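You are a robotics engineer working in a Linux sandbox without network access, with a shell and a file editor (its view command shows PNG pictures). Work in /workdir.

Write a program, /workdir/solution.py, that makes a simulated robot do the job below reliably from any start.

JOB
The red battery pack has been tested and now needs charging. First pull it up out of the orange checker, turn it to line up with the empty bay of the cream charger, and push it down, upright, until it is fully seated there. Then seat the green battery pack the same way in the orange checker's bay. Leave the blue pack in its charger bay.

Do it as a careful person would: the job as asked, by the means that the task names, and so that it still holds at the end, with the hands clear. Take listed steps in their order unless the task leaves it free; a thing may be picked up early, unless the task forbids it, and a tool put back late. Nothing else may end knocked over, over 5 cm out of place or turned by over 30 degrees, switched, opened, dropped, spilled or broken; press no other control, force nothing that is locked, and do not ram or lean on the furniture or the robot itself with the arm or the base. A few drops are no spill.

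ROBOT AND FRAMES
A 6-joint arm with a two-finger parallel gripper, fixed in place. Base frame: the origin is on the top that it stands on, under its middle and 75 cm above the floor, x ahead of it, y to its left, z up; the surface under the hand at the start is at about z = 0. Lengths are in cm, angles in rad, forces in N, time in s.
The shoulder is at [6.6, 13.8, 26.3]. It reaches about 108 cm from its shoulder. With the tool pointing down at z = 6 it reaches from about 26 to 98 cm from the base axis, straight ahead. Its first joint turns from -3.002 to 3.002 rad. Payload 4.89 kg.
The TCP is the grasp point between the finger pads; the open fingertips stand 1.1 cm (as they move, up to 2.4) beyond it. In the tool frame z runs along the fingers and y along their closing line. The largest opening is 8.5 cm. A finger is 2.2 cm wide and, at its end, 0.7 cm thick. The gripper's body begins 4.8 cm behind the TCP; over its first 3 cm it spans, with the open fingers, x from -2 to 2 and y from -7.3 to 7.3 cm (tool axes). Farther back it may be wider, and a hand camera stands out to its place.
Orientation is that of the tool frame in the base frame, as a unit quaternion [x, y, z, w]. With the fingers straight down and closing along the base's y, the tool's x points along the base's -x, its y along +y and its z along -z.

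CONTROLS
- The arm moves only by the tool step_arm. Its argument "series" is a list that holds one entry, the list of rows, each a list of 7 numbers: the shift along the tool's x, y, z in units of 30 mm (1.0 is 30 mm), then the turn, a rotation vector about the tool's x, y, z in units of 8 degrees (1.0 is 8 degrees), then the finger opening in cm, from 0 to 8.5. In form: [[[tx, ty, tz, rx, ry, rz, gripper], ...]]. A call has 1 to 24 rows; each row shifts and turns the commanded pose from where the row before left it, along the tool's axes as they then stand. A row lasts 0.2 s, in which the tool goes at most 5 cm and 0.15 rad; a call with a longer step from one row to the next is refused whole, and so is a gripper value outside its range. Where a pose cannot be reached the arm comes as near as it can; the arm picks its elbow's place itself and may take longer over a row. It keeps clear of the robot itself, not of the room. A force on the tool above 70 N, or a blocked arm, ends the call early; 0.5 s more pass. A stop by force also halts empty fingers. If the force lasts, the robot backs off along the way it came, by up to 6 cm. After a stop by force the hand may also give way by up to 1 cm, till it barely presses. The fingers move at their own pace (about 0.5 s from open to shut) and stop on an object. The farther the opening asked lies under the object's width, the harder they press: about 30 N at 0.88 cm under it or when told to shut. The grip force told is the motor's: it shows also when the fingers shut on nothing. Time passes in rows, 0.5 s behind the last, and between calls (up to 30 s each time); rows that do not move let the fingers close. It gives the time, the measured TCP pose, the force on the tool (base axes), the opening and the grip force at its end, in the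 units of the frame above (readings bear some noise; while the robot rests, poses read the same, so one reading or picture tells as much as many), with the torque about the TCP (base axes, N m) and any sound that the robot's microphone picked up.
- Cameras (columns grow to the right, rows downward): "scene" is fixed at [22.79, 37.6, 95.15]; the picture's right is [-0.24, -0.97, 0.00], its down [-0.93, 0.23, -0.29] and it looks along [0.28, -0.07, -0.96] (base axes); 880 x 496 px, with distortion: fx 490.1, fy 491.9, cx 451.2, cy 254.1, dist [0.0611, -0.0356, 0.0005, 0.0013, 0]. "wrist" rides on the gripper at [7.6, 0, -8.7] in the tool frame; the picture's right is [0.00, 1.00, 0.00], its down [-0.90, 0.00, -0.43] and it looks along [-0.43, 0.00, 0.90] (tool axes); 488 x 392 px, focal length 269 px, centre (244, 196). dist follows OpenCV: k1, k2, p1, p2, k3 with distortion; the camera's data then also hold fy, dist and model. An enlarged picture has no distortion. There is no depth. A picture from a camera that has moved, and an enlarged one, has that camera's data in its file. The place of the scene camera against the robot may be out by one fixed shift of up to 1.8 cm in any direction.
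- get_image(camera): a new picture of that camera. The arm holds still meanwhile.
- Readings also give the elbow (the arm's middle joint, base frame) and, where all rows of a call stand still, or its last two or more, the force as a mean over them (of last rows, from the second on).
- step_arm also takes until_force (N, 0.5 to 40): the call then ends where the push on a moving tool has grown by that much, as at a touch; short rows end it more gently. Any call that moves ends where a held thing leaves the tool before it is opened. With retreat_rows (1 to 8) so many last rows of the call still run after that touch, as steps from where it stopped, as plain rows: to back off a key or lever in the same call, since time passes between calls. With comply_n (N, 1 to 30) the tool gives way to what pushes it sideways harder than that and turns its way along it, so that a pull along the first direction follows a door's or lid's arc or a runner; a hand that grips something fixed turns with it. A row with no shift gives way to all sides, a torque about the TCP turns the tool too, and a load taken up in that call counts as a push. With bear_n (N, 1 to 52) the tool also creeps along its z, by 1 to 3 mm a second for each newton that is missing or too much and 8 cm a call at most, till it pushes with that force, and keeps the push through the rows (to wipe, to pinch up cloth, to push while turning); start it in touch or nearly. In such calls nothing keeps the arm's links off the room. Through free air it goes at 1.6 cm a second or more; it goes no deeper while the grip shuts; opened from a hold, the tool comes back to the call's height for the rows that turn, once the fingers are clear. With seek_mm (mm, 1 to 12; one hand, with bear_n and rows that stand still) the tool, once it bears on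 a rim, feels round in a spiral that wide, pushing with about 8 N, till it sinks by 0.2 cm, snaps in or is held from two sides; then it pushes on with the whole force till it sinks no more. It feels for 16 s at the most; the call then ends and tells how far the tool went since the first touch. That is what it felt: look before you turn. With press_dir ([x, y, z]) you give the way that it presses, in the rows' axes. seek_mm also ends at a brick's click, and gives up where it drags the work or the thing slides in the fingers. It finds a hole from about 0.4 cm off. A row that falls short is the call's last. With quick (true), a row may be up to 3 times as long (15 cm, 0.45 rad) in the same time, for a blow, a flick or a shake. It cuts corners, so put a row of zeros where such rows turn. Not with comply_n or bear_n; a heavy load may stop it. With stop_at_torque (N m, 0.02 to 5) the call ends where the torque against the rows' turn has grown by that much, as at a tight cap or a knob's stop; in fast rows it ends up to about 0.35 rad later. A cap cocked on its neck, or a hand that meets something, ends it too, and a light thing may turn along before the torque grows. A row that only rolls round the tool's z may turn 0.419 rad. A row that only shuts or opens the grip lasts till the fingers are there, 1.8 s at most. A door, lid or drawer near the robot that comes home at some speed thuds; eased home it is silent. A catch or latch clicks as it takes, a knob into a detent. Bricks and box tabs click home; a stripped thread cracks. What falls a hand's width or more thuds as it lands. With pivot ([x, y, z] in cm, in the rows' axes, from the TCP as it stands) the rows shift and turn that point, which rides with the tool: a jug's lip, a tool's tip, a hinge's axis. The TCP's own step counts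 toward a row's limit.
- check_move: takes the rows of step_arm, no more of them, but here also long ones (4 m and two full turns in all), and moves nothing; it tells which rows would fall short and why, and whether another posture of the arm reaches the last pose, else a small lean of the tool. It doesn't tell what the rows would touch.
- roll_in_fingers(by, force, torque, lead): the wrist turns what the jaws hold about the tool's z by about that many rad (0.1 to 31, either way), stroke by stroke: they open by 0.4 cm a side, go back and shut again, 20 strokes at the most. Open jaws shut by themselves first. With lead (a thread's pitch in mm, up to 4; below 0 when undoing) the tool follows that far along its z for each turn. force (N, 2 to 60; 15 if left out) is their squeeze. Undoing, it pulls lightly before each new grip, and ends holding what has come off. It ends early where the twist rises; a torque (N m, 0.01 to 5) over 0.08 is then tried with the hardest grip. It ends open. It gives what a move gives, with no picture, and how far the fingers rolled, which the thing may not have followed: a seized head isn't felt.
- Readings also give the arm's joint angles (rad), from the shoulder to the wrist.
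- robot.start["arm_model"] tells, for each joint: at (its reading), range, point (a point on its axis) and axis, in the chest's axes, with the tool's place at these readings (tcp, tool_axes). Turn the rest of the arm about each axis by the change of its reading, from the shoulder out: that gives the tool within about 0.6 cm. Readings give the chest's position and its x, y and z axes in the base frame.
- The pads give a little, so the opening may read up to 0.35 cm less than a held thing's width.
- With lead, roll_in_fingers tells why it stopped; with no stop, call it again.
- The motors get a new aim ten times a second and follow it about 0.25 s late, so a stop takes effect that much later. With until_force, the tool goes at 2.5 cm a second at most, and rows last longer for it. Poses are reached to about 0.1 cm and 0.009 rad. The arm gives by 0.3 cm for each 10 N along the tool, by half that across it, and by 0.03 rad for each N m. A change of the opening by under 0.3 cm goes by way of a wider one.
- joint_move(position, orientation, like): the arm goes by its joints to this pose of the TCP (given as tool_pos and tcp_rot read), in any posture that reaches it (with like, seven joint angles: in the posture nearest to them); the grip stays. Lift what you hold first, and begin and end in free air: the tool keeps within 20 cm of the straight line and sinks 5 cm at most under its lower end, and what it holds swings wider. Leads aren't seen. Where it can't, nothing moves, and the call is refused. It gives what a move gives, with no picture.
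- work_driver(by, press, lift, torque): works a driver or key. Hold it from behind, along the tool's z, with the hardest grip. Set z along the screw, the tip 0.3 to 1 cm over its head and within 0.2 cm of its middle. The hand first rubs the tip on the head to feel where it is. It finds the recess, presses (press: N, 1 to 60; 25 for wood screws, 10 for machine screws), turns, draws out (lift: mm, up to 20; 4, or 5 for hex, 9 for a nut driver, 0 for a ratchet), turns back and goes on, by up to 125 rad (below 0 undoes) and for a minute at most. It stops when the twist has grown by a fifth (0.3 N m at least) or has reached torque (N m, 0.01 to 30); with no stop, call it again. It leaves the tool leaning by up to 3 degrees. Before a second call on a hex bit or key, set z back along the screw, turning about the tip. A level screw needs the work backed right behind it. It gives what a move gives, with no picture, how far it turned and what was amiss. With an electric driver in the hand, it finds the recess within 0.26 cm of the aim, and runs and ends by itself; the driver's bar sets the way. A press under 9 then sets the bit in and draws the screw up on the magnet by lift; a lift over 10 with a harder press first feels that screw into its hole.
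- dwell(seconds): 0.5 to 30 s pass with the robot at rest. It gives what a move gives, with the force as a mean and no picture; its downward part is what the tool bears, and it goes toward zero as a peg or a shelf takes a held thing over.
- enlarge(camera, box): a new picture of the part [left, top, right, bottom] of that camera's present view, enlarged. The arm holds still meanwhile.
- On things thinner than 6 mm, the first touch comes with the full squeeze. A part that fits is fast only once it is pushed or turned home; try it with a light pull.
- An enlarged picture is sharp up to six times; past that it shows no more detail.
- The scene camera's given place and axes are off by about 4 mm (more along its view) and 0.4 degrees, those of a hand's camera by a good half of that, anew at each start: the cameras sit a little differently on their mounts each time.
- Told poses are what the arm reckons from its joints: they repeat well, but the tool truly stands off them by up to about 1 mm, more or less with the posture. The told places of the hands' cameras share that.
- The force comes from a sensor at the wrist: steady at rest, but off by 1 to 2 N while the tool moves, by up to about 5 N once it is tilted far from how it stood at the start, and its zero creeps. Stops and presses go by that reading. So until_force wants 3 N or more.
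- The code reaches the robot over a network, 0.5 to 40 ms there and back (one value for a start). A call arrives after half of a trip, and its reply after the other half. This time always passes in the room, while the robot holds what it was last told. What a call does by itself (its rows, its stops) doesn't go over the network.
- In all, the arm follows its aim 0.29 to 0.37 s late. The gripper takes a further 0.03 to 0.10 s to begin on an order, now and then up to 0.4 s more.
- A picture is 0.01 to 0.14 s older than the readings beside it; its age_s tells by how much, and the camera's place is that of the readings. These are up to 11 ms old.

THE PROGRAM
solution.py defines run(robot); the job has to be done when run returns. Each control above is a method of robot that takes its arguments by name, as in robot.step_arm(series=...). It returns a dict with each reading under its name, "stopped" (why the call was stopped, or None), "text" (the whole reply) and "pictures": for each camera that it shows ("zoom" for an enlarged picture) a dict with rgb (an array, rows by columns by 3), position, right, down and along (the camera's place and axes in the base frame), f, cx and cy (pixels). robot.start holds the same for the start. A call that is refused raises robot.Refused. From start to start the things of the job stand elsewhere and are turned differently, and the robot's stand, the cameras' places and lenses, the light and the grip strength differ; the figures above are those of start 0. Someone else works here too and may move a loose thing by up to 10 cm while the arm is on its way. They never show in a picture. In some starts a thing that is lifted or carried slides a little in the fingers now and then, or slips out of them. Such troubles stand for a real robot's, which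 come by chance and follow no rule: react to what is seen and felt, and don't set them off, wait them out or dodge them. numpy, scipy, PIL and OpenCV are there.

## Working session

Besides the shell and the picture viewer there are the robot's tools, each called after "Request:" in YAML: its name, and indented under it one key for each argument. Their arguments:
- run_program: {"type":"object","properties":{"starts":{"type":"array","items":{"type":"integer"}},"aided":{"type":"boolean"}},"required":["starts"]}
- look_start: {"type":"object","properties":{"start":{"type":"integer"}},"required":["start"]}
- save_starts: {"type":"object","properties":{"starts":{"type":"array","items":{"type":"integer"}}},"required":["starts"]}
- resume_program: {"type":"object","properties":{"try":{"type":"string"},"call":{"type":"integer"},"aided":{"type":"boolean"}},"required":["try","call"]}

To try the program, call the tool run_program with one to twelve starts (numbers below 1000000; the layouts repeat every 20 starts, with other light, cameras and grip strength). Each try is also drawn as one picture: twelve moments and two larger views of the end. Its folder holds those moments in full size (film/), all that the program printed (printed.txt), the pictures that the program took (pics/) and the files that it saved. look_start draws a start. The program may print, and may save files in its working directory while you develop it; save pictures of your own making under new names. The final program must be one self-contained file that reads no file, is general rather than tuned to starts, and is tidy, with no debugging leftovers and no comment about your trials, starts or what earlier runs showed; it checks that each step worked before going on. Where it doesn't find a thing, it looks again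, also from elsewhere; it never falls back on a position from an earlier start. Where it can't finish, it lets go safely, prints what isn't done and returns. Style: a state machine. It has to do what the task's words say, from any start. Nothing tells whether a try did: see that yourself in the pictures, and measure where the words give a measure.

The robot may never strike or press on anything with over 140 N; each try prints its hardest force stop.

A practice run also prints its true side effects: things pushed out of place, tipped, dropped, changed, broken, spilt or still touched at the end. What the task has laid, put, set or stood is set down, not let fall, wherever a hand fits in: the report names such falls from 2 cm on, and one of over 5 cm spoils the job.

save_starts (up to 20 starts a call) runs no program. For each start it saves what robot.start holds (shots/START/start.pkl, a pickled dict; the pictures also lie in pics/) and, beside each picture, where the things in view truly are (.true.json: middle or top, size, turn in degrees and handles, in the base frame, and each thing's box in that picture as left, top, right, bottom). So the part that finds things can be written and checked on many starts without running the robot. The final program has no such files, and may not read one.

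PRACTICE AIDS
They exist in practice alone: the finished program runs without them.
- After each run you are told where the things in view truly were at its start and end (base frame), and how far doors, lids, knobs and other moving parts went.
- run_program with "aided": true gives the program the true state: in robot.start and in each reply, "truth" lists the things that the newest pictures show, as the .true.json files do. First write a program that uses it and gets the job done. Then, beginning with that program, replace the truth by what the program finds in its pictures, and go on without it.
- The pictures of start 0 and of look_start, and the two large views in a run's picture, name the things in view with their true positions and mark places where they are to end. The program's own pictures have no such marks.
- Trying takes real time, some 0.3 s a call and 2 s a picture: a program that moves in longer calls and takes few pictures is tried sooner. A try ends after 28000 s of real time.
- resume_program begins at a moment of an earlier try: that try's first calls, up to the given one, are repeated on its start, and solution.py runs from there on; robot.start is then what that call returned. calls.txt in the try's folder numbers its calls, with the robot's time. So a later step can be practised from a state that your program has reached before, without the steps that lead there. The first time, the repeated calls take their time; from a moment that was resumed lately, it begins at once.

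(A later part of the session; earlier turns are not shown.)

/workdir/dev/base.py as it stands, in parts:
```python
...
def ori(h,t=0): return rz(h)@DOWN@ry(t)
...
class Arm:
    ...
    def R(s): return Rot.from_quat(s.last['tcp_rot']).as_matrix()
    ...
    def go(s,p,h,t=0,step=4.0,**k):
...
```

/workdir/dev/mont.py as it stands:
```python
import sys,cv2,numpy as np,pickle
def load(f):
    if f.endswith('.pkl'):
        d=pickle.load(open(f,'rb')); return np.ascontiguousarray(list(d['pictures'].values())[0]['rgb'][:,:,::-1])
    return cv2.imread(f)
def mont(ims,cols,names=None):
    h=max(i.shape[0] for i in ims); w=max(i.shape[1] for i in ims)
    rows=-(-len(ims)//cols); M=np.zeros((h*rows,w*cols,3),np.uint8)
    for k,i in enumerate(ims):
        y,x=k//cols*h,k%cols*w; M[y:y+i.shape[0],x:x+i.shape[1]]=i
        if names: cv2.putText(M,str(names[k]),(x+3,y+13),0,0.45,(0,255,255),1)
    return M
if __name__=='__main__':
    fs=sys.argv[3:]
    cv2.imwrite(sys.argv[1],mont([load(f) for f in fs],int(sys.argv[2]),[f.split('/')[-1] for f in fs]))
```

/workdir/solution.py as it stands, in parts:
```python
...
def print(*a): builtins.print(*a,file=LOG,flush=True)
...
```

Request:
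run_program:
  starts: [1,2,3,4,5,6,7,8,9,10]
  aided: true

```text
start 1: the program ran to its end; ended at 34 s after 29 calls; force stops 0; side effects: none; picture: runs/003_start1/film.png
truly, at the start (base frame, cm): battery pack middle [8.0, 74.2, 5.2], turned 0.0 degrees; second charger bay top [28.2, 82.0, 1.6], turned -90.0 degrees; battery pack middle [3.4, 44.8, 3.6], turned -6.0 degrees; checker bay top [8.0, 74.2, 1.6], turned 0.0 degrees; soldering station switch middle [45.0, 41.5, 9.4], slid to 0.0 (shut 0.0, open 1.0); soldering iron middle [37.1, 28.0, 4.2], turned -90.0 degrees; iron cord middle [26.7, 39.0, 0.7]; heat dial middle [41.1, 38.8, 2.7], turned to 0.0 degrees (shut 0.0, open 180.0); iron stand middle [36.0, 28.0, 2.9], turned -90.0 degrees; soldering station middle [48.5, 41.0, 4.4], turned -90.0 degrees; flux brush middle [34.2, 47.5, 0.4], turned -8.0 degrees; wire offcut middle [21.4, 22.4, 0.1], turned -33.0 degrees; lid middle [54.0, 53.5, 14.4], turned -90.0 degrees; brass wool middle [41.5, 19.5, 2.0], slid to -0.0 (shut 0.0, open 1.0); bench scale tare button middle [17.4, 53.0, 1.9], slid to -0.0 (shut 0.0, open 0.2); brass wool tip cleaner middle [41.5, 19.5, 1.4], turned -90.0 degrees
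truly, at the end (base frame, cm): battery pack middle [28.2, 82.2, 5.2], turned -90.0 degrees; second charger bay top [28.2, 82.0, 1.6], turned -90.0 degrees; checker bay top [8.0, 74.2, 1.6], turned 0.0 degrees; battery pack middle [28.2, 88.0, 5.2], turned -90.0 degrees; charger switch middle [24.2, 81.3, 2.2], slid to 0.0 (shut 0.0, open 1.0); pack charger middle [26.1, 85.0, 1.9], turned -90.0 degrees; pack charger plug middle [31.0, 100.8, 12.0], turned 0.0 degrees; pack charger cord middle [29.7, 97.2, 2.6]; screw terminal middle [51.3, 82.9, 1.7], turned -90.0 degrees; pack checker middle [8.0, 71.6, 1.9], turned 0.0 degrees; board brush middle [43.0, 64.0, 1.7], turned -90.0 degrees; bench scale middle [26.0, 58.5, 0.9], turned -90.0 degrees; heat-shrink sleeve middle [51.3, 74.3, 1.4], turned -80.0 degrees; checker button middle [8.0, 68.2, 1.8], slid to -0.0 (shut 0.0, open 0.2); second second parts cabinet drawer middle [56.7, 83.3, 17.5], slid to 0.0 (shut 0.0, open 12.5); screw terminal middle [53.7, 82.6, 1.7], turned -88.0 degrees
truly, parts that move: soldering station switch slides from 0 (shut) to 10 (open) mm: 0 at the start, 0 to 0 on the way, 0 at the end; heat dial turns from 0 (shut) to 180 (open) degrees: 0 at the start, 0 to 0 on the way, 0 at the end; brass wool slides from 0 (shut) to 10 (open) mm: -0 at the start, -0 to -0 on the way, -0 at the end; bench scale tare button slides from 0 (shut) to 2 (open) mm: -0 at the start, -0 to -0 on the way, -0 at the end; checker button slides from 0 (shut) to 2 (open) mm: -0 at the start, -0 to -0 on the way, -0 at the end; charger switch slides from 0 (shut) to 10 (open) mm: 0 at the start, 0 to 0 on the way, 0 at the end; second second parts cabinet drawer slides from 0 (shut) to 125 (open) mm: 0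 at the start, 0 to 0 on the way, 0 at the end
lifted 0 [-0.2  0.  -5.3] 0 2.2 None
over 0 [ 0.   0.2 -5.3] 0 2.2 None None
LOST {'name': 'battery pack', 'centre': [28.2, 82.2, 5.2], 'size': [4.0, 2.2, 7.2], 'yaw': -90.0, 'tilt': 0, 'foot_top_z': [1.6, 8.8]}

start 2: the program ran to its end; ended at 48 s after 44 calls; force stops 0; side effects: none; picture: runs/003_start2/film.png
truly, at the start (base frame, cm): battery pack middle [8.0, 79.2, 5.2], turned 0.0 degrees; second charger bay top [28.2, 87.0, 1.6], turned -90.0 degrees; battery pack middle [10.3, 45.4, 3.6], turned 133.0 degrees; checker bay top [8.0, 79.2, 1.6], turned 0.0 degrees; bench scale tare button middle [17.4, 58.0, 1.9], slid to -0.0 (shut 0.0, open 0.2); checker button middle [8.0, 73.2, 1.8], slid to -0.0 (shut 0.0, open 0.2); bench scale middle [26.0, 63.5, 0.9], turned -90.0 degrees; iron cord middle [26.7, 44.0, 0.7]; pack checker middle [8.0, 76.6, 1.9], turned 0.0 degrees; flux brush middle [34.2, 52.5, 0.4], turned -8.0 degrees; soldering station switch middle [45.0, 46.5, 9.4], slid to 0.0 (shut 0.0, open 1.0)
truly, at the end (base frame, cm): battery pack middle [28.2, 87.0, 5.2], turned -90.0 degrees; second charger bay top [28.2, 87.0, 1.6], turned -90.0 degrees; battery pack middle [8.0, 79.2, 5.2], turned 0.0 degrees; pack checker middle [8.0, 76.6, 1.9], turned 0.0 degrees; checker button middle [8.0, 73.2, 1.8], slid to -0.0 (shut 0.0, open 0.2); charger switch middle [24.2, 86.3, 2.2], slid to 0.0 (shut 0.0, open 1.0); pack charger middle [26.1, 90.0, 1.9], turned -90.0 degrees; battery pack middle [28.2, 93.0, 5.2], turned -90.0 degrees; bench scale tare button middle [17.4, 58.0, 1.9], slid to -0.0 (shut 0.0, open 0.2); bench scale middle [26.0, 63.5, 0.9], turned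 -90.0 degrees; pack charger cord middle [29.7, 102.2, 2.6]; pack charger plug middle [31.0, 105.8, 12.0], turned 0.0 degrees; board brush middle [43.0, 69.0, 1.7], turned -90.0 degrees; flux brush middle [34.2, 52.5, 0.4], turned -8.0 degrees; rinsing beaker middle [43.0, 60.0, 3.8], turned -90.0 degrees; iron cord middle [26.7, 44.0, 0.7]
truly, parts that move: bench scale tare button slides from 0 (shut) to 2 (open) mm: -0 at the start, -0 to -0 on the way, -0 at the end; checker button slides from 0 (shut) to 2 (open) mm: -0 at the start, -0 to -0 on the way, -0 at the end; soldering station switch slides from 0 (shut) to 10 (open) mm: 0 at the start, 0 to 0 on the way, 0 at the end; charger switch slides from 0 (shut) to 10 (open) mm: 0 at the start, 0 to 0 on the way, 0 at the end; heat dial turns from 0 (shut) to 180 (open) degrees: 0 at the start, 0 to 0 on the way, 0 at the end; brass wool slides from 0 (shut) to 10 (open) mm: -0 at the start, -0 to -0 on the way, -0 at the end
lifted 0 [-0.1  0.  -1.5] 1 2.2 None
over 0 [-0.   0.1 -1.5] 0 2.2 None None
seated [28.23 87.01  6.74] [-0.2, -2.3, 8.0] None
lifted 2 [-0.   0.  -1.5] 0 2.2 None
over 2 [ 0.   0.  -1.5] 0 2.2 None None
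seated [ 8.   79.21  6.7 ] [-0.5, -2.7, 9.2] None

start 3: the program ran to its end; ended at 49 s after 44 calls; force stops 0; side effects: none; picture: runs/003_start3/film.png
truly, at the start (base frame, cm): battery pack middle [64.2, -3.0, 5.2], turned -90.0 degrees; second charger bay top [72.0, -23.2, 1.6], turned 180.0 degrees; battery pack middle [36.9, 3.8, 3.6], turned -9.0 degrees; checker bay top [64.2, -3.0, 1.6], turned -90.0 degrees
truly, at the end (base frame, cm): battery pack middle [72.0, -23.3, 5.2], turned 180.0 degrees; second charger bay top [72.0, -23.2, 1.6], turned 180.0 degrees; battery pack middle [64.2, -3.0, 5.2], turned -90.0 degrees; checker bay top [64.2, -3.0, 1.6], turned -90.0 degrees; pack checker middle [61.6, -3.0, 1.9], turned -90.0 degrees; checker button middle [58.2, -3.0, 1.8], slid to -0.0 (shut 0.0, open 0.2); charger switch middle [71.3, -19.2, 2.2], slid to 0.0 (shut 0.0, open 1.0); pack charger middle [75.0, -21.1, 1.9], turned 180.0 degrees; battery pack middle [78.0, -23.2, 5.2], turned 180.0 degrees; bench scale tare button middle [43.0, -12.4, 1.9], slid to -0.0 (shut 0.0, open 0.2); bench scale middle [48.5, -21.0, 0.9], turned 180.0 degrees; pack charger cord middle [87.2, -24.7, 2.6]; pack charger plug middle [90.8, -26.0, 12.0], turned -90.0 degrees; board brush middle [54.0, -38.0, 1.7], turned 180.0 degrees; flux brush middle [37.5, -29.2, 0.4], turned -98.0 degrees; rinsing beaker middle [45.0, -38.0, 3.8], turned 180.0 degrees
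truly, parts that move: checker button slides from 0 (shut) to 2 (open) mm: -0 at the start, -0 to -0 on the way, -0 at the end; charger switch slides from 0 (shut) to 10 (open) mm: 0 at the start, 0 to 0 on the way, 0 at the end; bench scale tare button slides from 0 (shut) to 2 (open) mm: -0 at the start, -0 to -0 on the way, -0 at the end; heat dial turns from 0 (shut) to 180 (open) degrees: 0 at the start, 0 to 0 on the way, 0 at the end; soldering station switch slides from 0 (shut) to 10 (open) mm: 0 at the start, 0 to 0 on the way, 0 at the end
lifted 0 [-0.  -0.  -1.6] 1 2.19 None
over 0 [-0.  -0.1 -1.5] 0 2.19 None None
seated [ 72.06 -23.23   6.78] [0.0, 0.7, 1.0] stopped in row 5: the force on the tool changed by as much as was asked; the commanded pose now lies on the row's line, as far along as the tool got
lifted 2 [ 0.  -0.  -1.5] 0 2.19 None
over 2 [-0.1 -0.1 -1.5] 0 2.19 None None
seated [64.21 -2.95  6.74] [-0.7, 0.2, 1.0] stopped in row 5: the force on the tool changed by as much as was asked; the commanded pose now lies on the row's line, as far along as the tool got

start 4: the program ran to its end; ended at 34 s after 29 calls; force stops 0; side effects: none; picture: runs/003_start4/film.png
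truly, at the start (base frame, cm): battery pack middle [65.2, 53.9, 5.2], turned -45.0 degrees; second charger bay top [85.0, 45.1, 1.6], turned -135.0 degrees; battery pack middle [43.9, 47.3, 3.6], turned -77.0 degrees; checker bay top [65.2, 53.9, 1.6], turned -45.0 degrees; fume extractor switch middle [52.0, -23.0, 15.2], slid to 0.0 (shut 0.0, open 1.0); soldering iron middle [53.1, 0.6, 4.2], turned -135.0 degrees; brass wool middle [50.2, -8.5, 2.0], slid to -0.0 (shut 0.0, open 1.0); fan rotor middle [51.6, -23.3, 8.1], turned to 0.0 degrees (shut 0.0, open 360.0); soldering station switch middle [68.2, 4.6, 9.4], slid to 0.0 (shut 0.0, open 1.0); brass wool tip cleaner middle [50.2, -8.5, 1.4], turned -135.0 degrees; iron stand middle [52.3, 1.4, 2.9], turned -135.0 degrees; fume extractor middle [51.6, -23.3, 7.3], turned -135.0 degrees; green motor driver board middle [35.0, -0.3, 2.5], turned -135.0 degrees; screw terminal middle [44.4, -12.2, 0.5], turned -102.0 degrees; wire offcut middle [39.8, -8.1, 0.1], turned 29.0 degrees; sprung jaw of the board holder middle [32.3, -3.0, 1.9], slid to 0.38 (shut 0.0, open 1.4)
truly, at the end (base frame, cm): battery pack middle [85.1, 45.1, 5.2], turned -135.0 degrees; second charger bay top [85.0, 45.1, 1.6], turned -135.0 degrees; battery pack middle [43.9, 47.3, 3.6], turned -77.0 degrees; checker bay top [65.2, 53.9, 1.6], turned -45.0 degrees; battery pack middle [89.2, 49.4, 5.2], turned -135.0 degrees; charger switch middle [81.7, 47.5, 2.2], slid to 0.0 (shut 0.0, open 1.0); pack charger middle [85.6, 48.7, 1.9], turned -135.0 degrees; pack charger plug middle [100.3, 56.5, 12.0], turned -45.0 degrees; pack charger cord middle [96.8, 54.8, 2.6]; screw terminal middle [102.0, 29.5, 1.7], turned -135.0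 degrees; board brush middle [82.7, 21.9, 1.7], turned -135.0 degrees; pack checker middle [63.3, 52.1, 1.9], turned -45.0 degrees; bench scale middle [66.8, 30.1, 0.9], turned -135.0 degrees; heat-shrink sleeve middle [95.8, 23.4, 1.4], turned -125.0 degrees; checker button middle [60.9, 49.7, 1.8], slid to -0.0 (shut 0.0, open 0.2); second second parts cabinet drawer middle [106.1, 25.9, 17.5], slid to 0.0 (shut 0.0, open 12.5)
truly, parts that move: fume extractor switch slides from 0 (shut) to 10 (open) mm: 0 at the start, 0 to 0 on the way, 0 at the end; brass wool slides from 0 (shut) to 10 (open) mm: -0 at the start, -0 to -0 on the way, -0 at the end; fan rotor turns from 0 (shut) to 360 (open) degrees: 0 at the start, 0 to 0 on the way, 0 at the end; soldering station switch slides from 0 (shut) to 10 (open) mm: 0 at the start, 0 to 0 on the way, 0 at the end; sprung jaw of the board holder slides from 0 (shut) to 14 (open) mm: 3.8 at the start, 3.8 to 3.8 on the way, 3.8 at the end; checker button slides from 0 (shut) to 2 (open) mm: -0 at the start, -0 to -0 on the way, -0 at the end; charger switch slides from 0 (shut) to 10 (open) mm: 0 at the start, 0 to 0 on the way, 0 at the end; bench scale tare button slides from 0 (shut) to 2 (open) mm: -0 at the start, -0 to -0 on the way, -0 at the end
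lifted 0 [-0.2  0.1 -5.3] 0 2.25 None
over 0 [ 0.2  0.  -5.3] 1 2.19 None None
LOST {'name': 'battery pack', 'centre': [85.2, 45.1, 5.2], 'size': [4.0, 2.2, 7.2], 'yaw': -135.0, 'tilt': 1, 'foot_top_z': [1.6, 8.9]}

start 5: the program ran to its end; ended at 45 s after 44 calls; force stops 0; side effects: none; picture: runs/003_start5/film.png
truly, at the start (base frame, cm): battery pack middle [58.1, 53.9, 5.2], turned -45.0 degrees; second charger bay top [77.9, 45.1, 1.6], turned -135.0 degrees; battery pack middle [40.0, 59.4, 3.6], turned 11.0 degrees; checker bay top [58.1, 53.9, 1.6], turned -45.0 degrees; bench scale tare button middle [49.8, 32.2, 1.9], slid to -0.0 (shut 0.0, open 0.2); checker button middle [53.9, 49.6, 1.8], slid to -0.0 (shut 0.0, open 0.2)
truly, at the end (base frame, cm): battery pack middle [77.9, 45.2, 5.2], turned -135.0 degrees; second charger bay top [77.9, 45.1, 1.6], turned -135.0 degrees; battery pack middle [58.1, 54.0, 5.2], turned -45.0 degrees; pack checker middle [56.3, 52.0, 1.9], turned -45.0 degrees; checker button middle [53.9, 49.6, 1.8], slid to -0.0 (shut 0.0, open 0.2); charger switch middle [74.6, 47.4, 2.2], slid to 0.0 (shut 0.0, open 1.0); pack charger middle [78.6, 48.7, 1.9], turned -135.0 degrees; bench scale tare button middle [49.8, 32.2, 1.9], slid to -0.0 (shut 0.0, open 0.2); battery pack middle [82.2, 49.4, 5.2], turned -135.0 degrees; bench scale middle [59.8, 30.1, 0.9], turned -135.0 degrees; pack charger cord middle [89.7, 54.8, 2.6]; board brush middle [75.7, 21.9, 1.7], turned -135.0 degrees; flux brush middle [57.8, 16.5, 0.4], turned -53.0 degrees; rinsing beaker middle [69.3, 15.6, 3.8], turned -135.0 degrees; iron cord middle [46.5, 15.8, 0.7]
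truly, parts that move: bench scale tare button slides from 0 (shut) to 2 (open) mm: -0 at the start, -0 to -0 on the way, -0 at the end; checker button slides from 0 (shut) to 2 (open) mm: -0 at the start, -0 to -0 on the way, -0 at the end; charger switch slides from 0 (shut) to 10 (open) mm: 0 at the start, 0 to 0 on the way, 0 at the end; second right parts cabinet drawer slides from 0 (shut) to 125 (open) mm: 0 at the start, 0 to 0 on the way, 0 at the end; third right parts cabinet drawer slides from 0 (shut) to 125 (open) mm: 0 at the start, 0 to 0 on the way, 0 at the end; bottom second parts cabinet drawer slides from 0 (shut) to 125 (open) mm: 0 at the start, 0 to 0 on the way, 0 at the end; bottom left parts cabinet drawer slides from 0 (shut) to 125 (open) mm: 0 at the start, 0 to 0 on the way, 0 at the end; bottom right parts cabinet drawer slides from 0 (shut) to 125 (open) mm: 0 at the start, 0 to 0 on the way, 0 at the end
lifted 0 [-0.   0.  -1.5] 0 2.21 None
over 0 [ 0.   0.  -1.5] 0 2.21 None None
seated [77.88 45.14  6.81] [-2.8, -1.8, 10.0] None
lifted 2 [-0.1  0.  -1.6] 1 2.21 None
over 2 [-0.   0.  -1.6] 0 2.21 None None
seated [58.13 53.93  7.03] [-0.2, -0.8, 1.3] stopped in row 5: the force on the tool changed by as much as was asked; the commanded pose now lies on the row's line, as far along as the tool got

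start 6: the program ran to its end; ended at 49 s after 44 calls; force stops 0; side effects: none; picture: runs/003_start6/film.png
truly, at the start (base frame, cm): battery pack middle [69.2, -8.0, 5.2], turned -90.0 degrees; second charger bay top [77.0, -28.2, 1.6], turned -180.0 degrees; battery pack middle [60.5, 9.4, 3.6], turned 13.0 degrees; checker bay top [69.2, -8.0, 1.6], turned -90.0 degrees; soldering station switch middle [36.5, -45.0, 9.4], slid to 0.0 (shut 0.0, open 1.0); rubber foot middle [58.4, -51.3, 23.4], turned 165.0 degrees; lid middle [48.5, -54.0, 14.4], turned -180.0 degrees; bench scale tare button middle [48.0, -17.4, 1.9], slid to -0.0 (shut 0.0, open 0.2); iron cord middle [34.0, -26.7, 0.7]; flux brush middle [42.5, -34.2, 0.4], turned -98.0 degrees; bench scale middle [53.5, -26.0, 0.9], turned -180.0 degrees; heat dial middle [33.8, -41.1, 2.7], turned to 0.0 degrees (shut 0.0, open 180.0); top right parts cabinet drawer middle [59.0, -56.7, 24.8], slid to 0.0 (shut 0.0, open 12.5); washer middle [60.2, -52.3, 15.9], turned -167.0 degrees; rinsing beaker middle [50.0, -43.0, 3.8], turned -180.0 degrees; soldering iron middle [23.0, -37.1, 4.2], turned -180.0 degrees
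truly, at the end (base frame, cm): battery pack middle [77.0, -28.2, 5.2], turned 180.0 degrees; second charger bay top [77.0, -28.2, 1.6], turned -180.0 degrees; battery pack middle [69.2, -8.0, 5.2], turned -90.0 degrees; checker bay top [69.2, -8.0, 1.6], turned -90.0 degrees; pack checker middle [66.6, -8.0, 1.9], turned -90.0 degrees; checker button middle [63.2, -8.0, 1.8], slid to -0.0 (shut 0.0, open 0.2); charger switch middle [76.3, -24.2, 2.2], slid to 0.0 (shut 0.0, open 1.0); pack charger middle [80.0, -26.1, 1.9], turned -180.0 degrees; bench scale tare button middle [48.0, -17.4, 1.9], slid to -0.0 (shut 0.0, open 0.2); battery pack middle [83.0, -28.2, 5.2], turned -180.0 degrees; bench scale middle [53.5, -26.0, 0.9], turned -180.0 degrees; pack charger cord middle [92.2, -29.7, 2.6]; pack charger plug middle [95.8, -31.0, 12.0], turned -90.0 degrees; board brush middle [59.0, -43.0, 1.7], turned -180.0 degrees; flux brush middle [42.5, -34.2, 0.4], turned -98.0 degrees; rinsing beaker middle [50.0, -43.0, 3.8], turned -180.0 degrees
truly, parts that move: soldering station switch slides from 0 (shut) to 10 (open) mm: 0 at the start, 0 to 0 on the way, 0 at the end; bench scale tare button slides from 0 (shut) to 2 (open) mm: -0 at the start, -0 to -0 on the way, -0 at the end; heat dial turns from 0 (shut) to 180 (open) degrees: 0 at the start, 0 to 0 on the way, 0 at the end; top right parts cabinet drawer slides from 0 (shut) to 125 (open) mm: 0 at the start, 0 to 0 on the way, 0 at the end; checker button slides from 0 (shut) to 2 (open) mm: -0 at the start, -0 to -0 on the way, -0 at the end; charger switch slides from 0 (shut) to 10 (open) mm: 0 at the start, 0 to 0 on the way, 0 at the end
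lifted 0 [-0.1 -0.  -2. ] 0 2.2 None
over 0 [-0. -0. -2.] 1 2.2 None None
seated [ 77.04 -28.21   7.25] [0.7, -0.3, 1.5] stopped in row 5: the force on the tool changed by as much as was asked; the commanded pose now lies on the row's line, as far along as the tool got
lifted 2 [ 0.  -0.  -1.5] 1 2.2 None
over 2 [-0.1 -0.1 -1.5] 1 2.2 None None
seated [69.21 -7.96  6.73] [-2.9, 0.9, 10.6] None

start 7: the program ran to its end; ended at 34 s after 29 calls; force stops 0; side effects: none; picture: runs/003_start7/film.png
truly, at the start (base frame, cm): battery pack middle [3.0, 79.2, 5.2], turned 0.0 degrees; second charger bay top [23.2, 87.0, 1.6], turned -90.0 degrees; battery pack middle [10.7, 77.0, 3.6], turned -88.0 degrees; soldering station switch middle [40.0, 46.5, 9.4], slid to 0.0 (shut 0.0, open 1.0); soldering iron middle [32.1, 33.0, 4.2], turned -90.0 degrees; heat dial middle [36.1, 43.8, 2.7], turned to 0.0 degrees (shut 0.0, open 180.0); iron cord middle [21.7, 44.0, 0.7]; flux brush middle [29.2, 52.5, 0.4], turned -8.0 degrees; soldering station middle [43.5, 46.0, 4.4], turned -90.0 degrees; lid middle [49.0, 58.5, 14.4], turned -90.0 degrees; iron stand middle [31.0, 33.0, 2.9], turned -90.0 degrees; bench scale tare button middle [12.4, 58.0, 1.9], slid to -0.0 (shut 0.0, open 0.2); rinsing beaker middle [38.0, 60.0, 3.8], turned -90.0 degrees; bench scale middle [21.0, 63.5, 0.9], turned -90.0 degrees; wire offcut middle [27.4, 26.1, 0.1], turned -19.0 degrees; wire offcut middle [16.4, 27.4, 0.1], turned -33.0 degrees
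truly, at the end (base frame, cm): battery pack middle [23.1, 87.0, 5.2], turned -90.0 degrees; second charger bay top [23.2, 87.0, 1.6], turned -90.0 degrees; battery pack middle [10.7, 77.0, 3.6], turned -88.0 degrees; checker bay top [3.0, 79.2, 1.6], turned 0.0 degrees; battery pack middle [23.2, 93.0, 5.2], turned -90.0 degrees; charger switch middle [19.2, 86.3, 2.2], slid to 0.0 (shut 0.0, open 1.0); pack charger middle [21.1, 90.0, 1.9], turned -90.0 degrees; pack charger plug middle [26.0, 105.8, 12.0], turned 0.0 degrees; pack charger cord middle [24.7, 102.2, 2.6]; wing nut middle [47.3, 89.5, 16.7], turned -78.0 degrees; long screw middle [46.2, 97.4, 16.0], turned -96.0 degrees; pack checker middle [3.0, 76.6, 1.9], turned 0.0 degrees; board brush middle [38.0, 69.0, 1.7], turned -90.0 degrees; screw terminal middle [46.3, 87.9, 1.7], turned -90.0 degrees; bench scale middle [21.0, 63.5, 0.9], turned -90.0 degrees; checker button middle [3.0, 73.2, 1.8], slid to -0.0 (shut 0.0, open 0.2)
truly, parts that move: soldering station switch slides from 0 (shut) to 10 (open) mm: 0 at the start, 0 to 0 on the way, 0 at the end; heat dial turns from 0 (shut) to 180 (open) degrees: 0 at the start, 0 to 0 on the way, 0 at the end; bench scale tare button slides from 0 (shut) to 2 (open) mm: -0 at the start, -0 to -0 on the way, -0 at the end; checker button slides from 0 (shut) to 2 (open) mm: -0 at the start, -0 to -0 on the way, -0 at the end; charger switch slides from 0 (shut) to 10 (open) mm: 0 at the start, 0 to 0 on the way, 0 at the end
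lifted 0 [-0.1  0.  -1.5] 1 2.2 None
over 0 [-0.1 -0.  -5.3] 0 2.2 None None
LOST {'name': 'battery pack', 'centre': [23.1, 87.0, 5.2], 'size': [4.0, 2.2, 7.2], 'yaw': -90.0, 'tilt': 0, 'foot_top_z': [1.6, 8.8]}

start 8: the program ran to its end; ended at 48 s after 44 calls; force stops 0; side effects: none; picture: runs/003_start8/film.png
truly, at the start (base frame, cm): battery pack middle [51.1, 39.7, 5.2], turned -45.0 degrees; second charger bay top [70.9, 31.0, 1.6], turned -135.0 degrees; battery pack middle [35.9, 39.7, 3.6], turned 69.0 degrees; checker bay top [51.1, 39.7, 1.6], turned -45.0 degrees; checker button middle [46.8, 35.5, 1.8], slid to -0.0 (shut 0.0, open 0.2); pack checker middle [49.2, 37.9, 1.9], turned -45.0 degrees
truly, at the end (base frame, cm): battery pack middle [70.8, 31.0, 5.2], turned -135.0 degrees; second charger bay top [70.9, 31.0, 1.6], turned -135.0 degrees; battery pack middle [51.0, 39.8, 5.2], turned -45.0 degrees; checker bay top [51.1, 39.7, 1.6], turned -45.0 degrees; pack checker middle [49.2, 37.9, 1.9], turned -45.0 degrees; checker button middle [46.8, 35.5, 1.8], slid to -0.0 (shut 0.0, open 0.2); charger switch middle [67.5, 33.3, 2.2], slid to 0.0 (shut 0.0, open 1.0); pack charger middle [71.5, 34.6, 1.9], turned -135.0 degrees; battery pack middle [75.1, 35.2, 5.2], turned -135.0 degrees; bench scale tare button middle [42.7, 18.1, 1.9], slid to -0.0 (shut 0.0, open 0.2); bench scale middle [52.7, 15.9, 0.9], turned -135.0 degrees; pack charger cord middle [82.6, 40.7, 2.6]; pack charger plug middle [86.1, 42.3, 12.0], turned -45.0 degrees; board brush middle [68.6, 7.8, 1.7], turned -135.0 degrees; flux brush middle [50.7, 2.4, 0.4], turned -53.0 degrees; rinsing beaker middle [62.2, 1.4, 3.8], turned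 -135.0 degrees
truly, parts that move: checker button slides from 0 (shut) to 2 (open) mm: -0 at the start, -0 to -0 on the way, -0 at the end; charger switch slides from 0 (shut) to 10 (open) mm: 0 at the start, 0 to 0 on the way, 0 at the end; bench scale tare button slides from 0 (shut) to 2 (open) mm: -0 at the start, -0 to -0 on the way, -0 at the end
lifted 0 [ 0.   0.  -1.5] 0 2.2 None
over 0 [-0.1 -0.1 -1.4] 0 2.2 None None
seated [70.89 31.05  6.74] [0.9, 0.0, 0.9] stopped in row 5: the force on the tool changed by as much as was asked; the commanded pose now lies on the row's line, as far along as the tool got
lifted 2 [-0.   0.  -1.5] 0 2.2 None
over 2 [-0.   0.1 -1.5] 0 2.2 None None
seated [51.02 39.77  6.76] [0.6, -0.1, 0.8] stopped in row 5: the force on the tool changed by as much as was asked; the commanded pose now lies on the row's line, as far along as the tool got

start 9: the program ran to its end; ended at 43 s after 44 calls; force stops 0; side effects: pack was not pressed home; picture: runs/003_start9/film.png
truly, at the start (base frame, cm): battery pack middle [8.0, 84.2, 5.2], turned 0.0 degrees; second charger bay top [28.2, 92.0, 1.6], turned -90.0 degrees; battery pack middle [10.6, 55.8, 3.6], turned 67.0 degrees; checker bay top [8.0, 84.2, 1.6], turned 0.0 degrees; bench scale tare button middle [17.4, 63.0, 1.9], slid to -0.0 (shut 0.0, open 0.2); checker button middle [8.0, 78.2, 1.8], slid to -0.0 (shut 0.0, open 0.2); pack checker middle [8.0, 81.6, 1.9], turned 0.0 degrees
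truly, at the end (base frame, cm): battery pack middle [26.5, 80.9, 2.0], turned 106.0 degrees; second charger bay top [28.2, 92.0, 1.6], turned -90.0 degrees; battery pack middle [8.1, 84.3, 5.2], turned 0.0 degrees; checker bay top [8.0, 84.2, 1.6], turned 0.0 degrees; pack checker middle [8.0, 81.6, 1.9], turned 0.0 degrees; checker button middle [8.0, 78.2, 1.8], slid to -0.0 (shut 0.0, open 0.2); charger switch middle [24.2, 91.3, 2.2], slid to 0.0 (shut 0.0, open 1.0); pack charger middle [26.1, 95.0, 1.9], turned -90.0 degrees; battery pack middle [28.2, 98.0, 5.2], turned -90.0 degrees; bench scale tare button middle [17.4, 63.0, 1.9], slid to -0.0 (shut 0.0, open 0.2); bench scale middle [26.0, 68.5, 0.9], turned -90.0 degrees; pack charger cord middle [29.7, 107.2, 2.6]; pack charger plug middle [31.0, 110.8, 12.0], turned 0.0 degrees; board brush middle [43.0, 74.0, 1.7], turned -90.0 degrees; flux brush middle [34.2, 57.5, 0.4], turned -8.0 degrees; rinsing beaker middle [43.0, 65.0, 3.8], turned -90.0 degrees
truly, parts that move: bench scale tare button slides from 0 (shut) to 2 (open) mm: -0 at the start, -0 to -0 on the way, -0 at the end; checker button slides from 0 (shut) to 2 (open) mm: -0 at the start, -0 to -0 on the way, -0 at the end; charger switch slides from 0 (shut) to 10 (open) mm: 0 at the start, 0 to 0 on the way, 0 at the end; heat dial turns from 0 (shut) to 180 (open) degrees: 0 at the start, 0 to 0 on the way, 0 at the end; soldering station switch slides from 0 (shut) to 10 (open) mm: 0 at the start, 0 to 0 on the way, 0 at the end
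lifted 0 [-0.   0.  -1.4] 1 2.19 None
over 0 [ 0.  -0.  -1.5] 1 2.19 None None
seated [25.09 90.31 12.12] [-0.2, 0.2, -0.9] None
lifted 2 [ 0.   0.  -1.5] 1 2.19 None
over 2 [ 0.1 -0.  -2.1] 1 2.19 None None
seated [ 7.99 84.28  7.37] [0.3, 0.4, 1.0] stopped in row 5: the force on the tool changed by as much as was asked; the commanded pose now lies on the row's line, as far along as the tool got

start 10: the program ran to its end; ended at 32 s after 29 calls; force stops 0; side effects: pack was not pressed home; picture: runs/003_start10/film.png
truly, at the start (base frame, cm): battery pack middle [8.0, 74.2, 5.2], turned 0.0 degrees; second charger bay top [28.2, 82.0, 1.6], turned -90.0 degrees; battery pack middle [0.6, 45.0, 3.6], turned 175.0 degrees; checker bay top [8.0, 74.2, 1.6], turned 0.0 degrees; checker button middle [8.0, 68.2, 1.8], slid to -0.0 (shut 0.0, open 0.2); bench scale tare button middle [17.4, 53.0, 1.9], slid to -0.0 (shut 0.0, open 0.2); pack checker middle [8.0, 71.6, 1.9], turned 0.0 degrees; bench scale middle [26.0, 58.5, 0.9], turned -90.0 degrees; charger switch middle [24.2, 81.3, 2.2], slid to 0.0 (shut 0.0, open 1.0); iron cord middle [26.7, 39.0, 0.7]
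truly, at the end (base frame, cm): battery pack middle [17.4, 84.8, 1.1], turned -28.0 degrees; second charger bay top [28.2, 82.0, 1.6], turned -90.0 degrees; battery pack middle [0.6, 45.0, 3.6], turned 175.0 degrees; checker bay top [8.0, 74.2, 1.6], turned 0.0 degrees; battery pack middle [28.2, 88.0, 5.2], turned -90.0 degrees; charger switch middle [24.2, 81.3, 2.2], slid to -0.0 (shut 0.0, open 1.0); pack charger middle [26.1, 85.0, 1.9], turned -90.0 degrees; pack charger plug middle [31.0, 100.8, 12.0], turned 0.0 degrees; pack checker middle [8.0, 71.6, 1.9], turned 0.0 degrees; pack charger cord middle [29.7, 97.2, 2.6]; checker button middle [8.0, 68.2, 1.8], slid to -0.0 (shut 0.0, open 0.2); bench scale middle [26.0, 58.5, 0.9], turned -90.0 degrees; bench scale tare button middle [17.4, 53.0, 1.9], slid to -0.0 (shut 0.0, open 0.2); wing nut middle [52.3, 84.5, 16.7], turned -78.0 degrees; board brush middle [43.0, 64.0, 1.7], turned -90.0 degrees; nut middle [52.3, 74.8, 16.2], turned -36.0 degrees
truly, parts that move: checker button slides from 0 (shut) to 2 (open) mm: -0 at the start, -0 to -0 on the way, -0 at the end; bench scale tare button slides from 0 (shut) to 2 (open) mm: -0 at the start, -0 to -0 on the way, -0 at the end; charger switch slides from 0 (shut) to 10 (open) mm: 0 at the start, 0 to 0 on the way, -0 at the end; top drawer unit drawer slides from 0 (shut) to 455 (open) mm: 0 at the start, 0 to 0 on the way, 0 at the end
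lifted 0 [ 0.1 -0.1 -5.4] 1 2.21 None
over 0 [-10.9   2.9 -12.5] 90 0.0 None stopped in row 1: the held thing left the tool; the commanded pose is now the measured one
LOST {'name': 'battery pack', 'centre': [17.4, 84.8, 1.1], 'size': [4.0, 2.2, 7.2], 'yaw': -28.0, 'tilt': 90, 'foot_top_z': [0.0, 2.2]}
```

```bash
cd /workdir; for s in 1 7 9 10; do echo == $s; grep -A22 -m1 'fingers 0' runs/003_start$s/log.txt | grep -v '^[a-z_ ]*:' | sed -e 's/\[[-0-9., ]*\] F/F/' -e 's/M \[[^]]*\]//' -e 's/), (.*//' | cut -c1-170 | head -18; done; python3 dev/mont.py dev/a.png 4 runs/003_start1/0[789]*.pkl runs/003_start1/10*.pkl runs/003_start9/1[12]*.pkl runs/003_start10/1[23]*.pkl runs/003_start{1,5,6,7}/0[01]*.pkl
```

```text
== 1
fingers 0
  t 16.3 [8.03, 74.19, 6.71] F [0.0, 0.1, -0.1]  w 2.2 36.9 None None []
   TRUE held [([8.0, 74.2, 5.2], 0.0, 1
go [ 8.  74.2 10.5] 180 0
  t 17.8 [8.01, 74.17, 10.48] F [0.5, 0.1, -0.5]  w 2.2 36.5 None None []
   TRUE lifted [([7.8, 74.2, 5.2], 0.0, 0
go [ 8.  74.2 13.5] 180 0
  t 19.3 [8.03, 74.24, 13.41] F [0.1, -0.8, -1.7]  w 2.2 36.6 None None []
go [28.2 82.  13.5] 90 0
  t 22.4 [28.25, 81.87, 13.54] F [0.2, -0.4, -1.1]  w 2.2 37.0 None None []
go [28.2 82.  10.5] 90 0
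  t 23.5 [28.18, 81.98, 10.48] F [0.3, 0.0, -1.2]  w 2.2 37.2 None None []
   TRUE over [([28.2, 82.2, 5.2], -90.0, 0
joints allow a turn about the tool's z of: [3.491, -2.618]
== 7
fingers 0
  t 17.1 [3.06, 79.24, 6.68] F [0.3, -0.5, 0.5]  w 2.2 38.6 None None []
   TRUE held [([3.0, 79.2, 5.2], 0.0, 0
go [ 3.  79.2 10.5] 180 0
  t 18.6 [2.97, 79.16, 10.55] F [-0.3, 0.0, -1.0]  w 2.2 38.5 None None []
   TRUE lifted [([2.9, 79.2, 9.1], 0.0, 1
go [ 3.  79.2 13.5] 180 0
  t 19.8 [3.09, 79.18, 13.49] F [0.5, 0.2, -1.0]  w 2.2 39.0 None None []
go [23.2 87.  13.5] 90 0
  t 22.8 [23.14, 86.98, 13.47] F [0.1, -0.2, -1.0]  w 2.2 38.5 None None []
go [23.2 87.  10.5] 90 0
  t 23.8 [23.23, 87.04, 10.52] F [0.1, -0.3, 0.6]  w 2.2 11.9 None None []
   TRUE over [([23.1, 87.0, 5.2], -90.0, 0
joints allow a turn about the tool's z of: [3.316, -2.618]
== 9
fingers 0
  t 15.4 [8.04, 84.2, 6.72] F [0.4, -0.3, 0.5]  w 2.19 23.9 None None []
   TRUE held [([8.0, 84.2, 5.2], 0.0, 0
go [ 8.  84.2 10.5] 180 0
  t 16.9 [7.95, 84.18, 10.44] F [0.1, 0.1, -0.9]  w 2.19 24.0 None None []
   TRUE lifted [([7.9, 84.2, 9.0], 0.0, 1
go [ 8.  84.2 13.5] 180 0
  t 18.3 [8.02, 84.24, 13.43] F [0.0, 0.3, -1.2]  w 2.19 23.3 None None []
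go [28.2 92.  13.5] 90 0
  t 20.9 [24.02, 90.16, 13.47] F [-0.7, 0.1, -0.9]  w 2.19 23.6 None None []
go [28.2 92.  10.5] 90 0
  t 21.7 [24.68, 90.21, 12.96] F [0.2, 0.3, -1.2]  w 2.19 23.7 None None []
   TRUE over [([24.7, 90.2, 11.5], -74.0, 1
go [28.2 92.   6.2] 90 0
  t 23.0 [25.09, 90.31, 12.12] F [-0.2, 0.2, -0.9]  w 2.19 23.8 None None []
   TRUE seated [([25.1, 90.3, 10.6], -76.0, 1
fingers 5.5
  t 24.0 [25.09, 90.31, 12.12] F [-0.2, 0.4, 0.1]  w 5.53 0.0 None None []
== 10
fingers 0
  t 14.6 [7.93, 74.19, 6.72] F [0.1, 0.2, 0.5]  w 2.21 43.7 None None []
   TRUE held [([8.0, 74.2, 5.2], 0.0, 0
go [ 8.  74.2 10.5] 180 0
  t 16.2 [8.03, 74.16, 10.56] F [0.3, 0.0, 0.9]  w 2.21 43.7 None None []
   TRUE lifted [([8.1, 74.1, 5.2], 0.0, 1
go [ 8.  74.2 13.5] 180 0
  t 17.5 [7.97, 74.3, 13.45] F [0.1, 0.1, -1.4]  w 2.21 44.0 None None []
go [28.2 82.  13.5] 90 0
  t 20.6 [28.2, 81.91, 13.56] F [0.0, -0.5, -0.3]  w 0.0 35.1 None None []
go [28.2 82.  10.5] 90 0
  t 21.3 [28.28, 81.89, 13.55] F [0.1, 0.0, -0.6]  w 0.0 35.2 stopped in row 1: the held thing left the tool; the commanded pose is now the measured one None []
   TRUE over [([17.4, 84.8, 1.1], -28.0, 90
joints allow a turn about the tool's z of: [3.491, -2.618]
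```

View /workdir/dev/a.png

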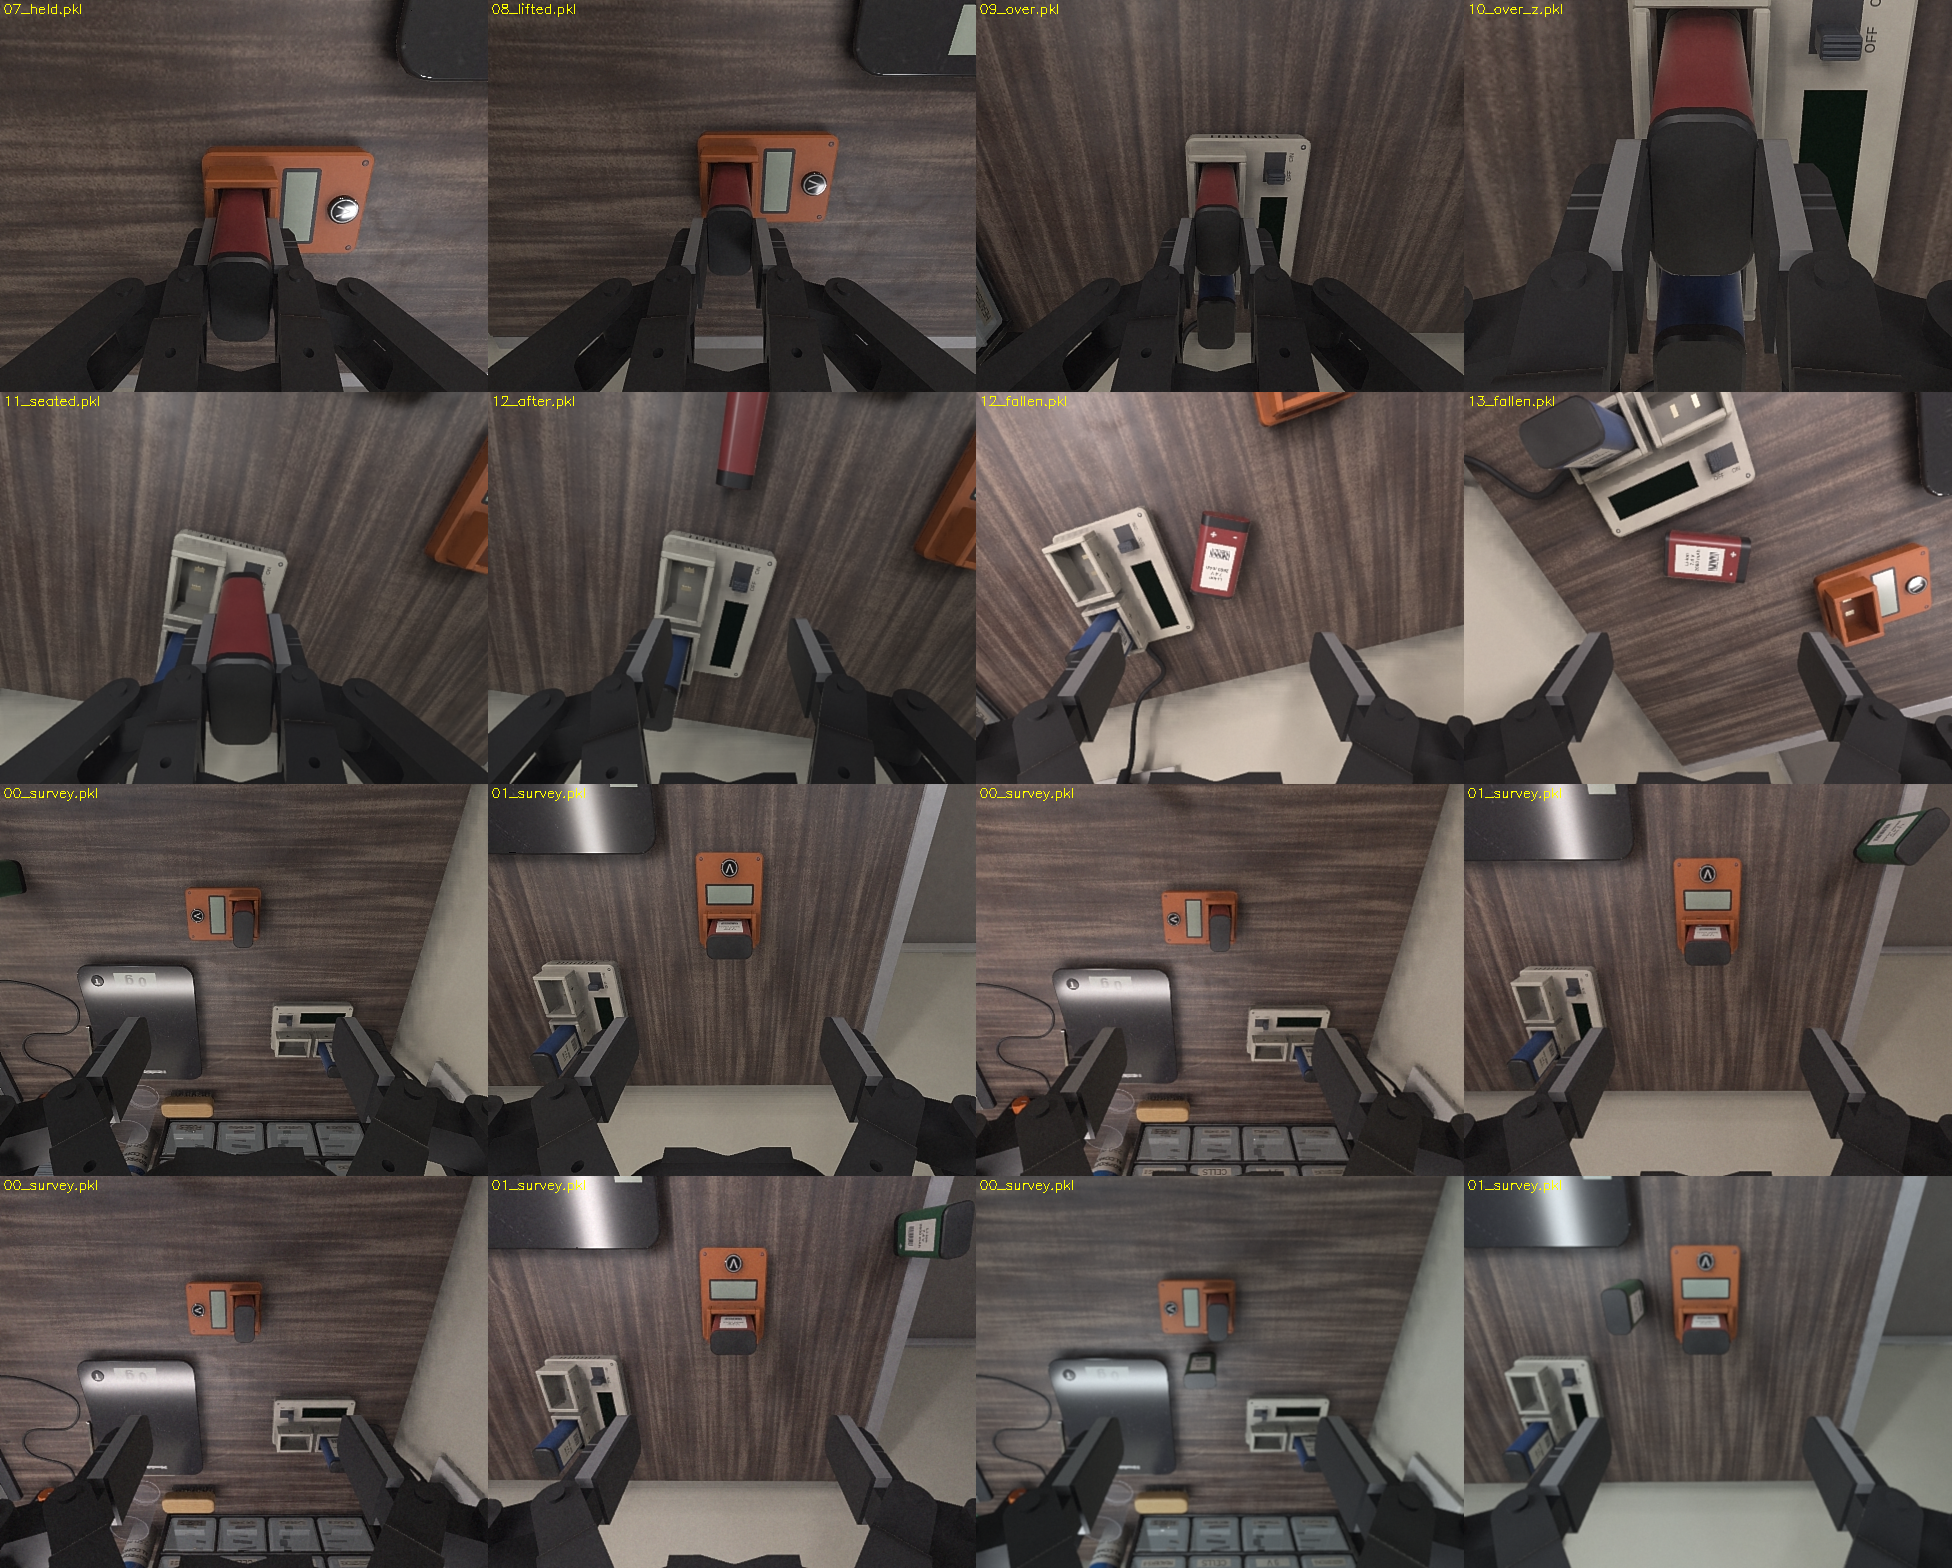

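```bash
cd /workdir; head -12 runs/003_start9/log.txt | cut -c1-200; cat runs/003_start9/calls.txt | sed -n 15,24p | cut -c1-300
cat dev/base.py > solution.py; cat >> solution.py <<'E'
def run(robot):
    a=Arm(robot)
    h=np.pi/2
    a.go([20,80,16],h)
    for P in ([28.2,92,14],[28.2,92,10.5],[28.2,92,7],[10,92,14],[10,96,14],[28.2,89,14],[35,89,14]):
      for t in (0,):
        r=robot.check_move(series=[[[*map(float,a.R.T@(np.array(P)-a.p)/3),0,0,0,8.5]]]); print(P,{k:v for k,v in r.items() if k not in('pictures','truth')})
    r=a.go([28.2,92,14],h); print(r['text'])
    r=a.go([28.2,92,14],h); print(r['text'][:300])
    try:
        r=robot.joint_move(position=[28.2,92,14],orientation=list(map(float,Rot.from_matrix(ori(h)).as_quat()))); a.last=r; print(r['text'])
    except robot.Refused as e: print('ref',e)
    r=a.go([28.2,92,12],h); print(r['text'][:300])
E
```

```text
go [ 8.  84.2 28. ] 0 0
  t 2.5 [7.98, 84.2, 27.99] [0.0, 1.0, 0.0, 0.0] F [0.2, -0.5, 0.4] M [0.08, 0.01, 0.0] w 8.52 0.0 None None []
   TRUE survey [([8.0, 84.2, 5.2], 0.0, 0), ([28.2, 92.0, 1.6], -90.0, None), ([10.6, 55.8, 3.6], 67.0, 0)]
go [ 8.  84.2 22. ] 90 0
  t 5.5 [7.97, 84.21, 21.98] [-0.707, 0.708, -0.001, -0.001] F [0.4, 0.4, 0.6] M [-0.06, 0.05, 0.0] w 8.52 0.0 None None []
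   TRUE survey [([8.0, 84.2, 5.2], 0.0, 0), ([28.2, 92.0, 1.6], -90.0, None), ([10.6, 55.8, 3.6], 67.0, 0), ([8.0, 84.2, 1.6], 0.0, None)]
go [28.2 92.  14. ] 90 0
  t 7.1 [23.36, 90.03, 15.89] [-0.707, 0.708, 0.002, 0.002] F [-0.4, -0.4, -0.1] M [0.05, -0.05, 0.0] w 8.52 0.1 None None []
   TRUE charger [([8.0, 84.2, 5.2], 0.0, 0), ([28.2, 92.0, 1.6], -90.0, None), ([10.6, 55.8, 3.6], 67.0, 0), ([8.0, 84.2, 1.6], 0.0, None)]
go [ 8.  84.2 14. ] 180 0
  t 10.2 [7.99, 84.14, 14.03] [1.0, 0.001, -0.001, 0.0] F [0.5, 0.5, -0.1] M [-0.07, 0.07, 0.0] w 5.53 0.0 None None []
   TRUE hover [([8.0, 84.2, 5.2], 0.0, 0), ([28.2, 92.0, 1.6], -90.0, None), ([10.6, 55.8, 3.6], 67.0, 0)]
15 16.9 s step_arm
16 16.9 s get_image
17 18.3 s step_arm
18 20.9 s step_arm
19 21.7 s step_arm
20 21.7 s get_image
21 21.8 s enlarge
22 23.0 s step_arm
23 23.0 s get_image
24 24.0 s step_arm
```

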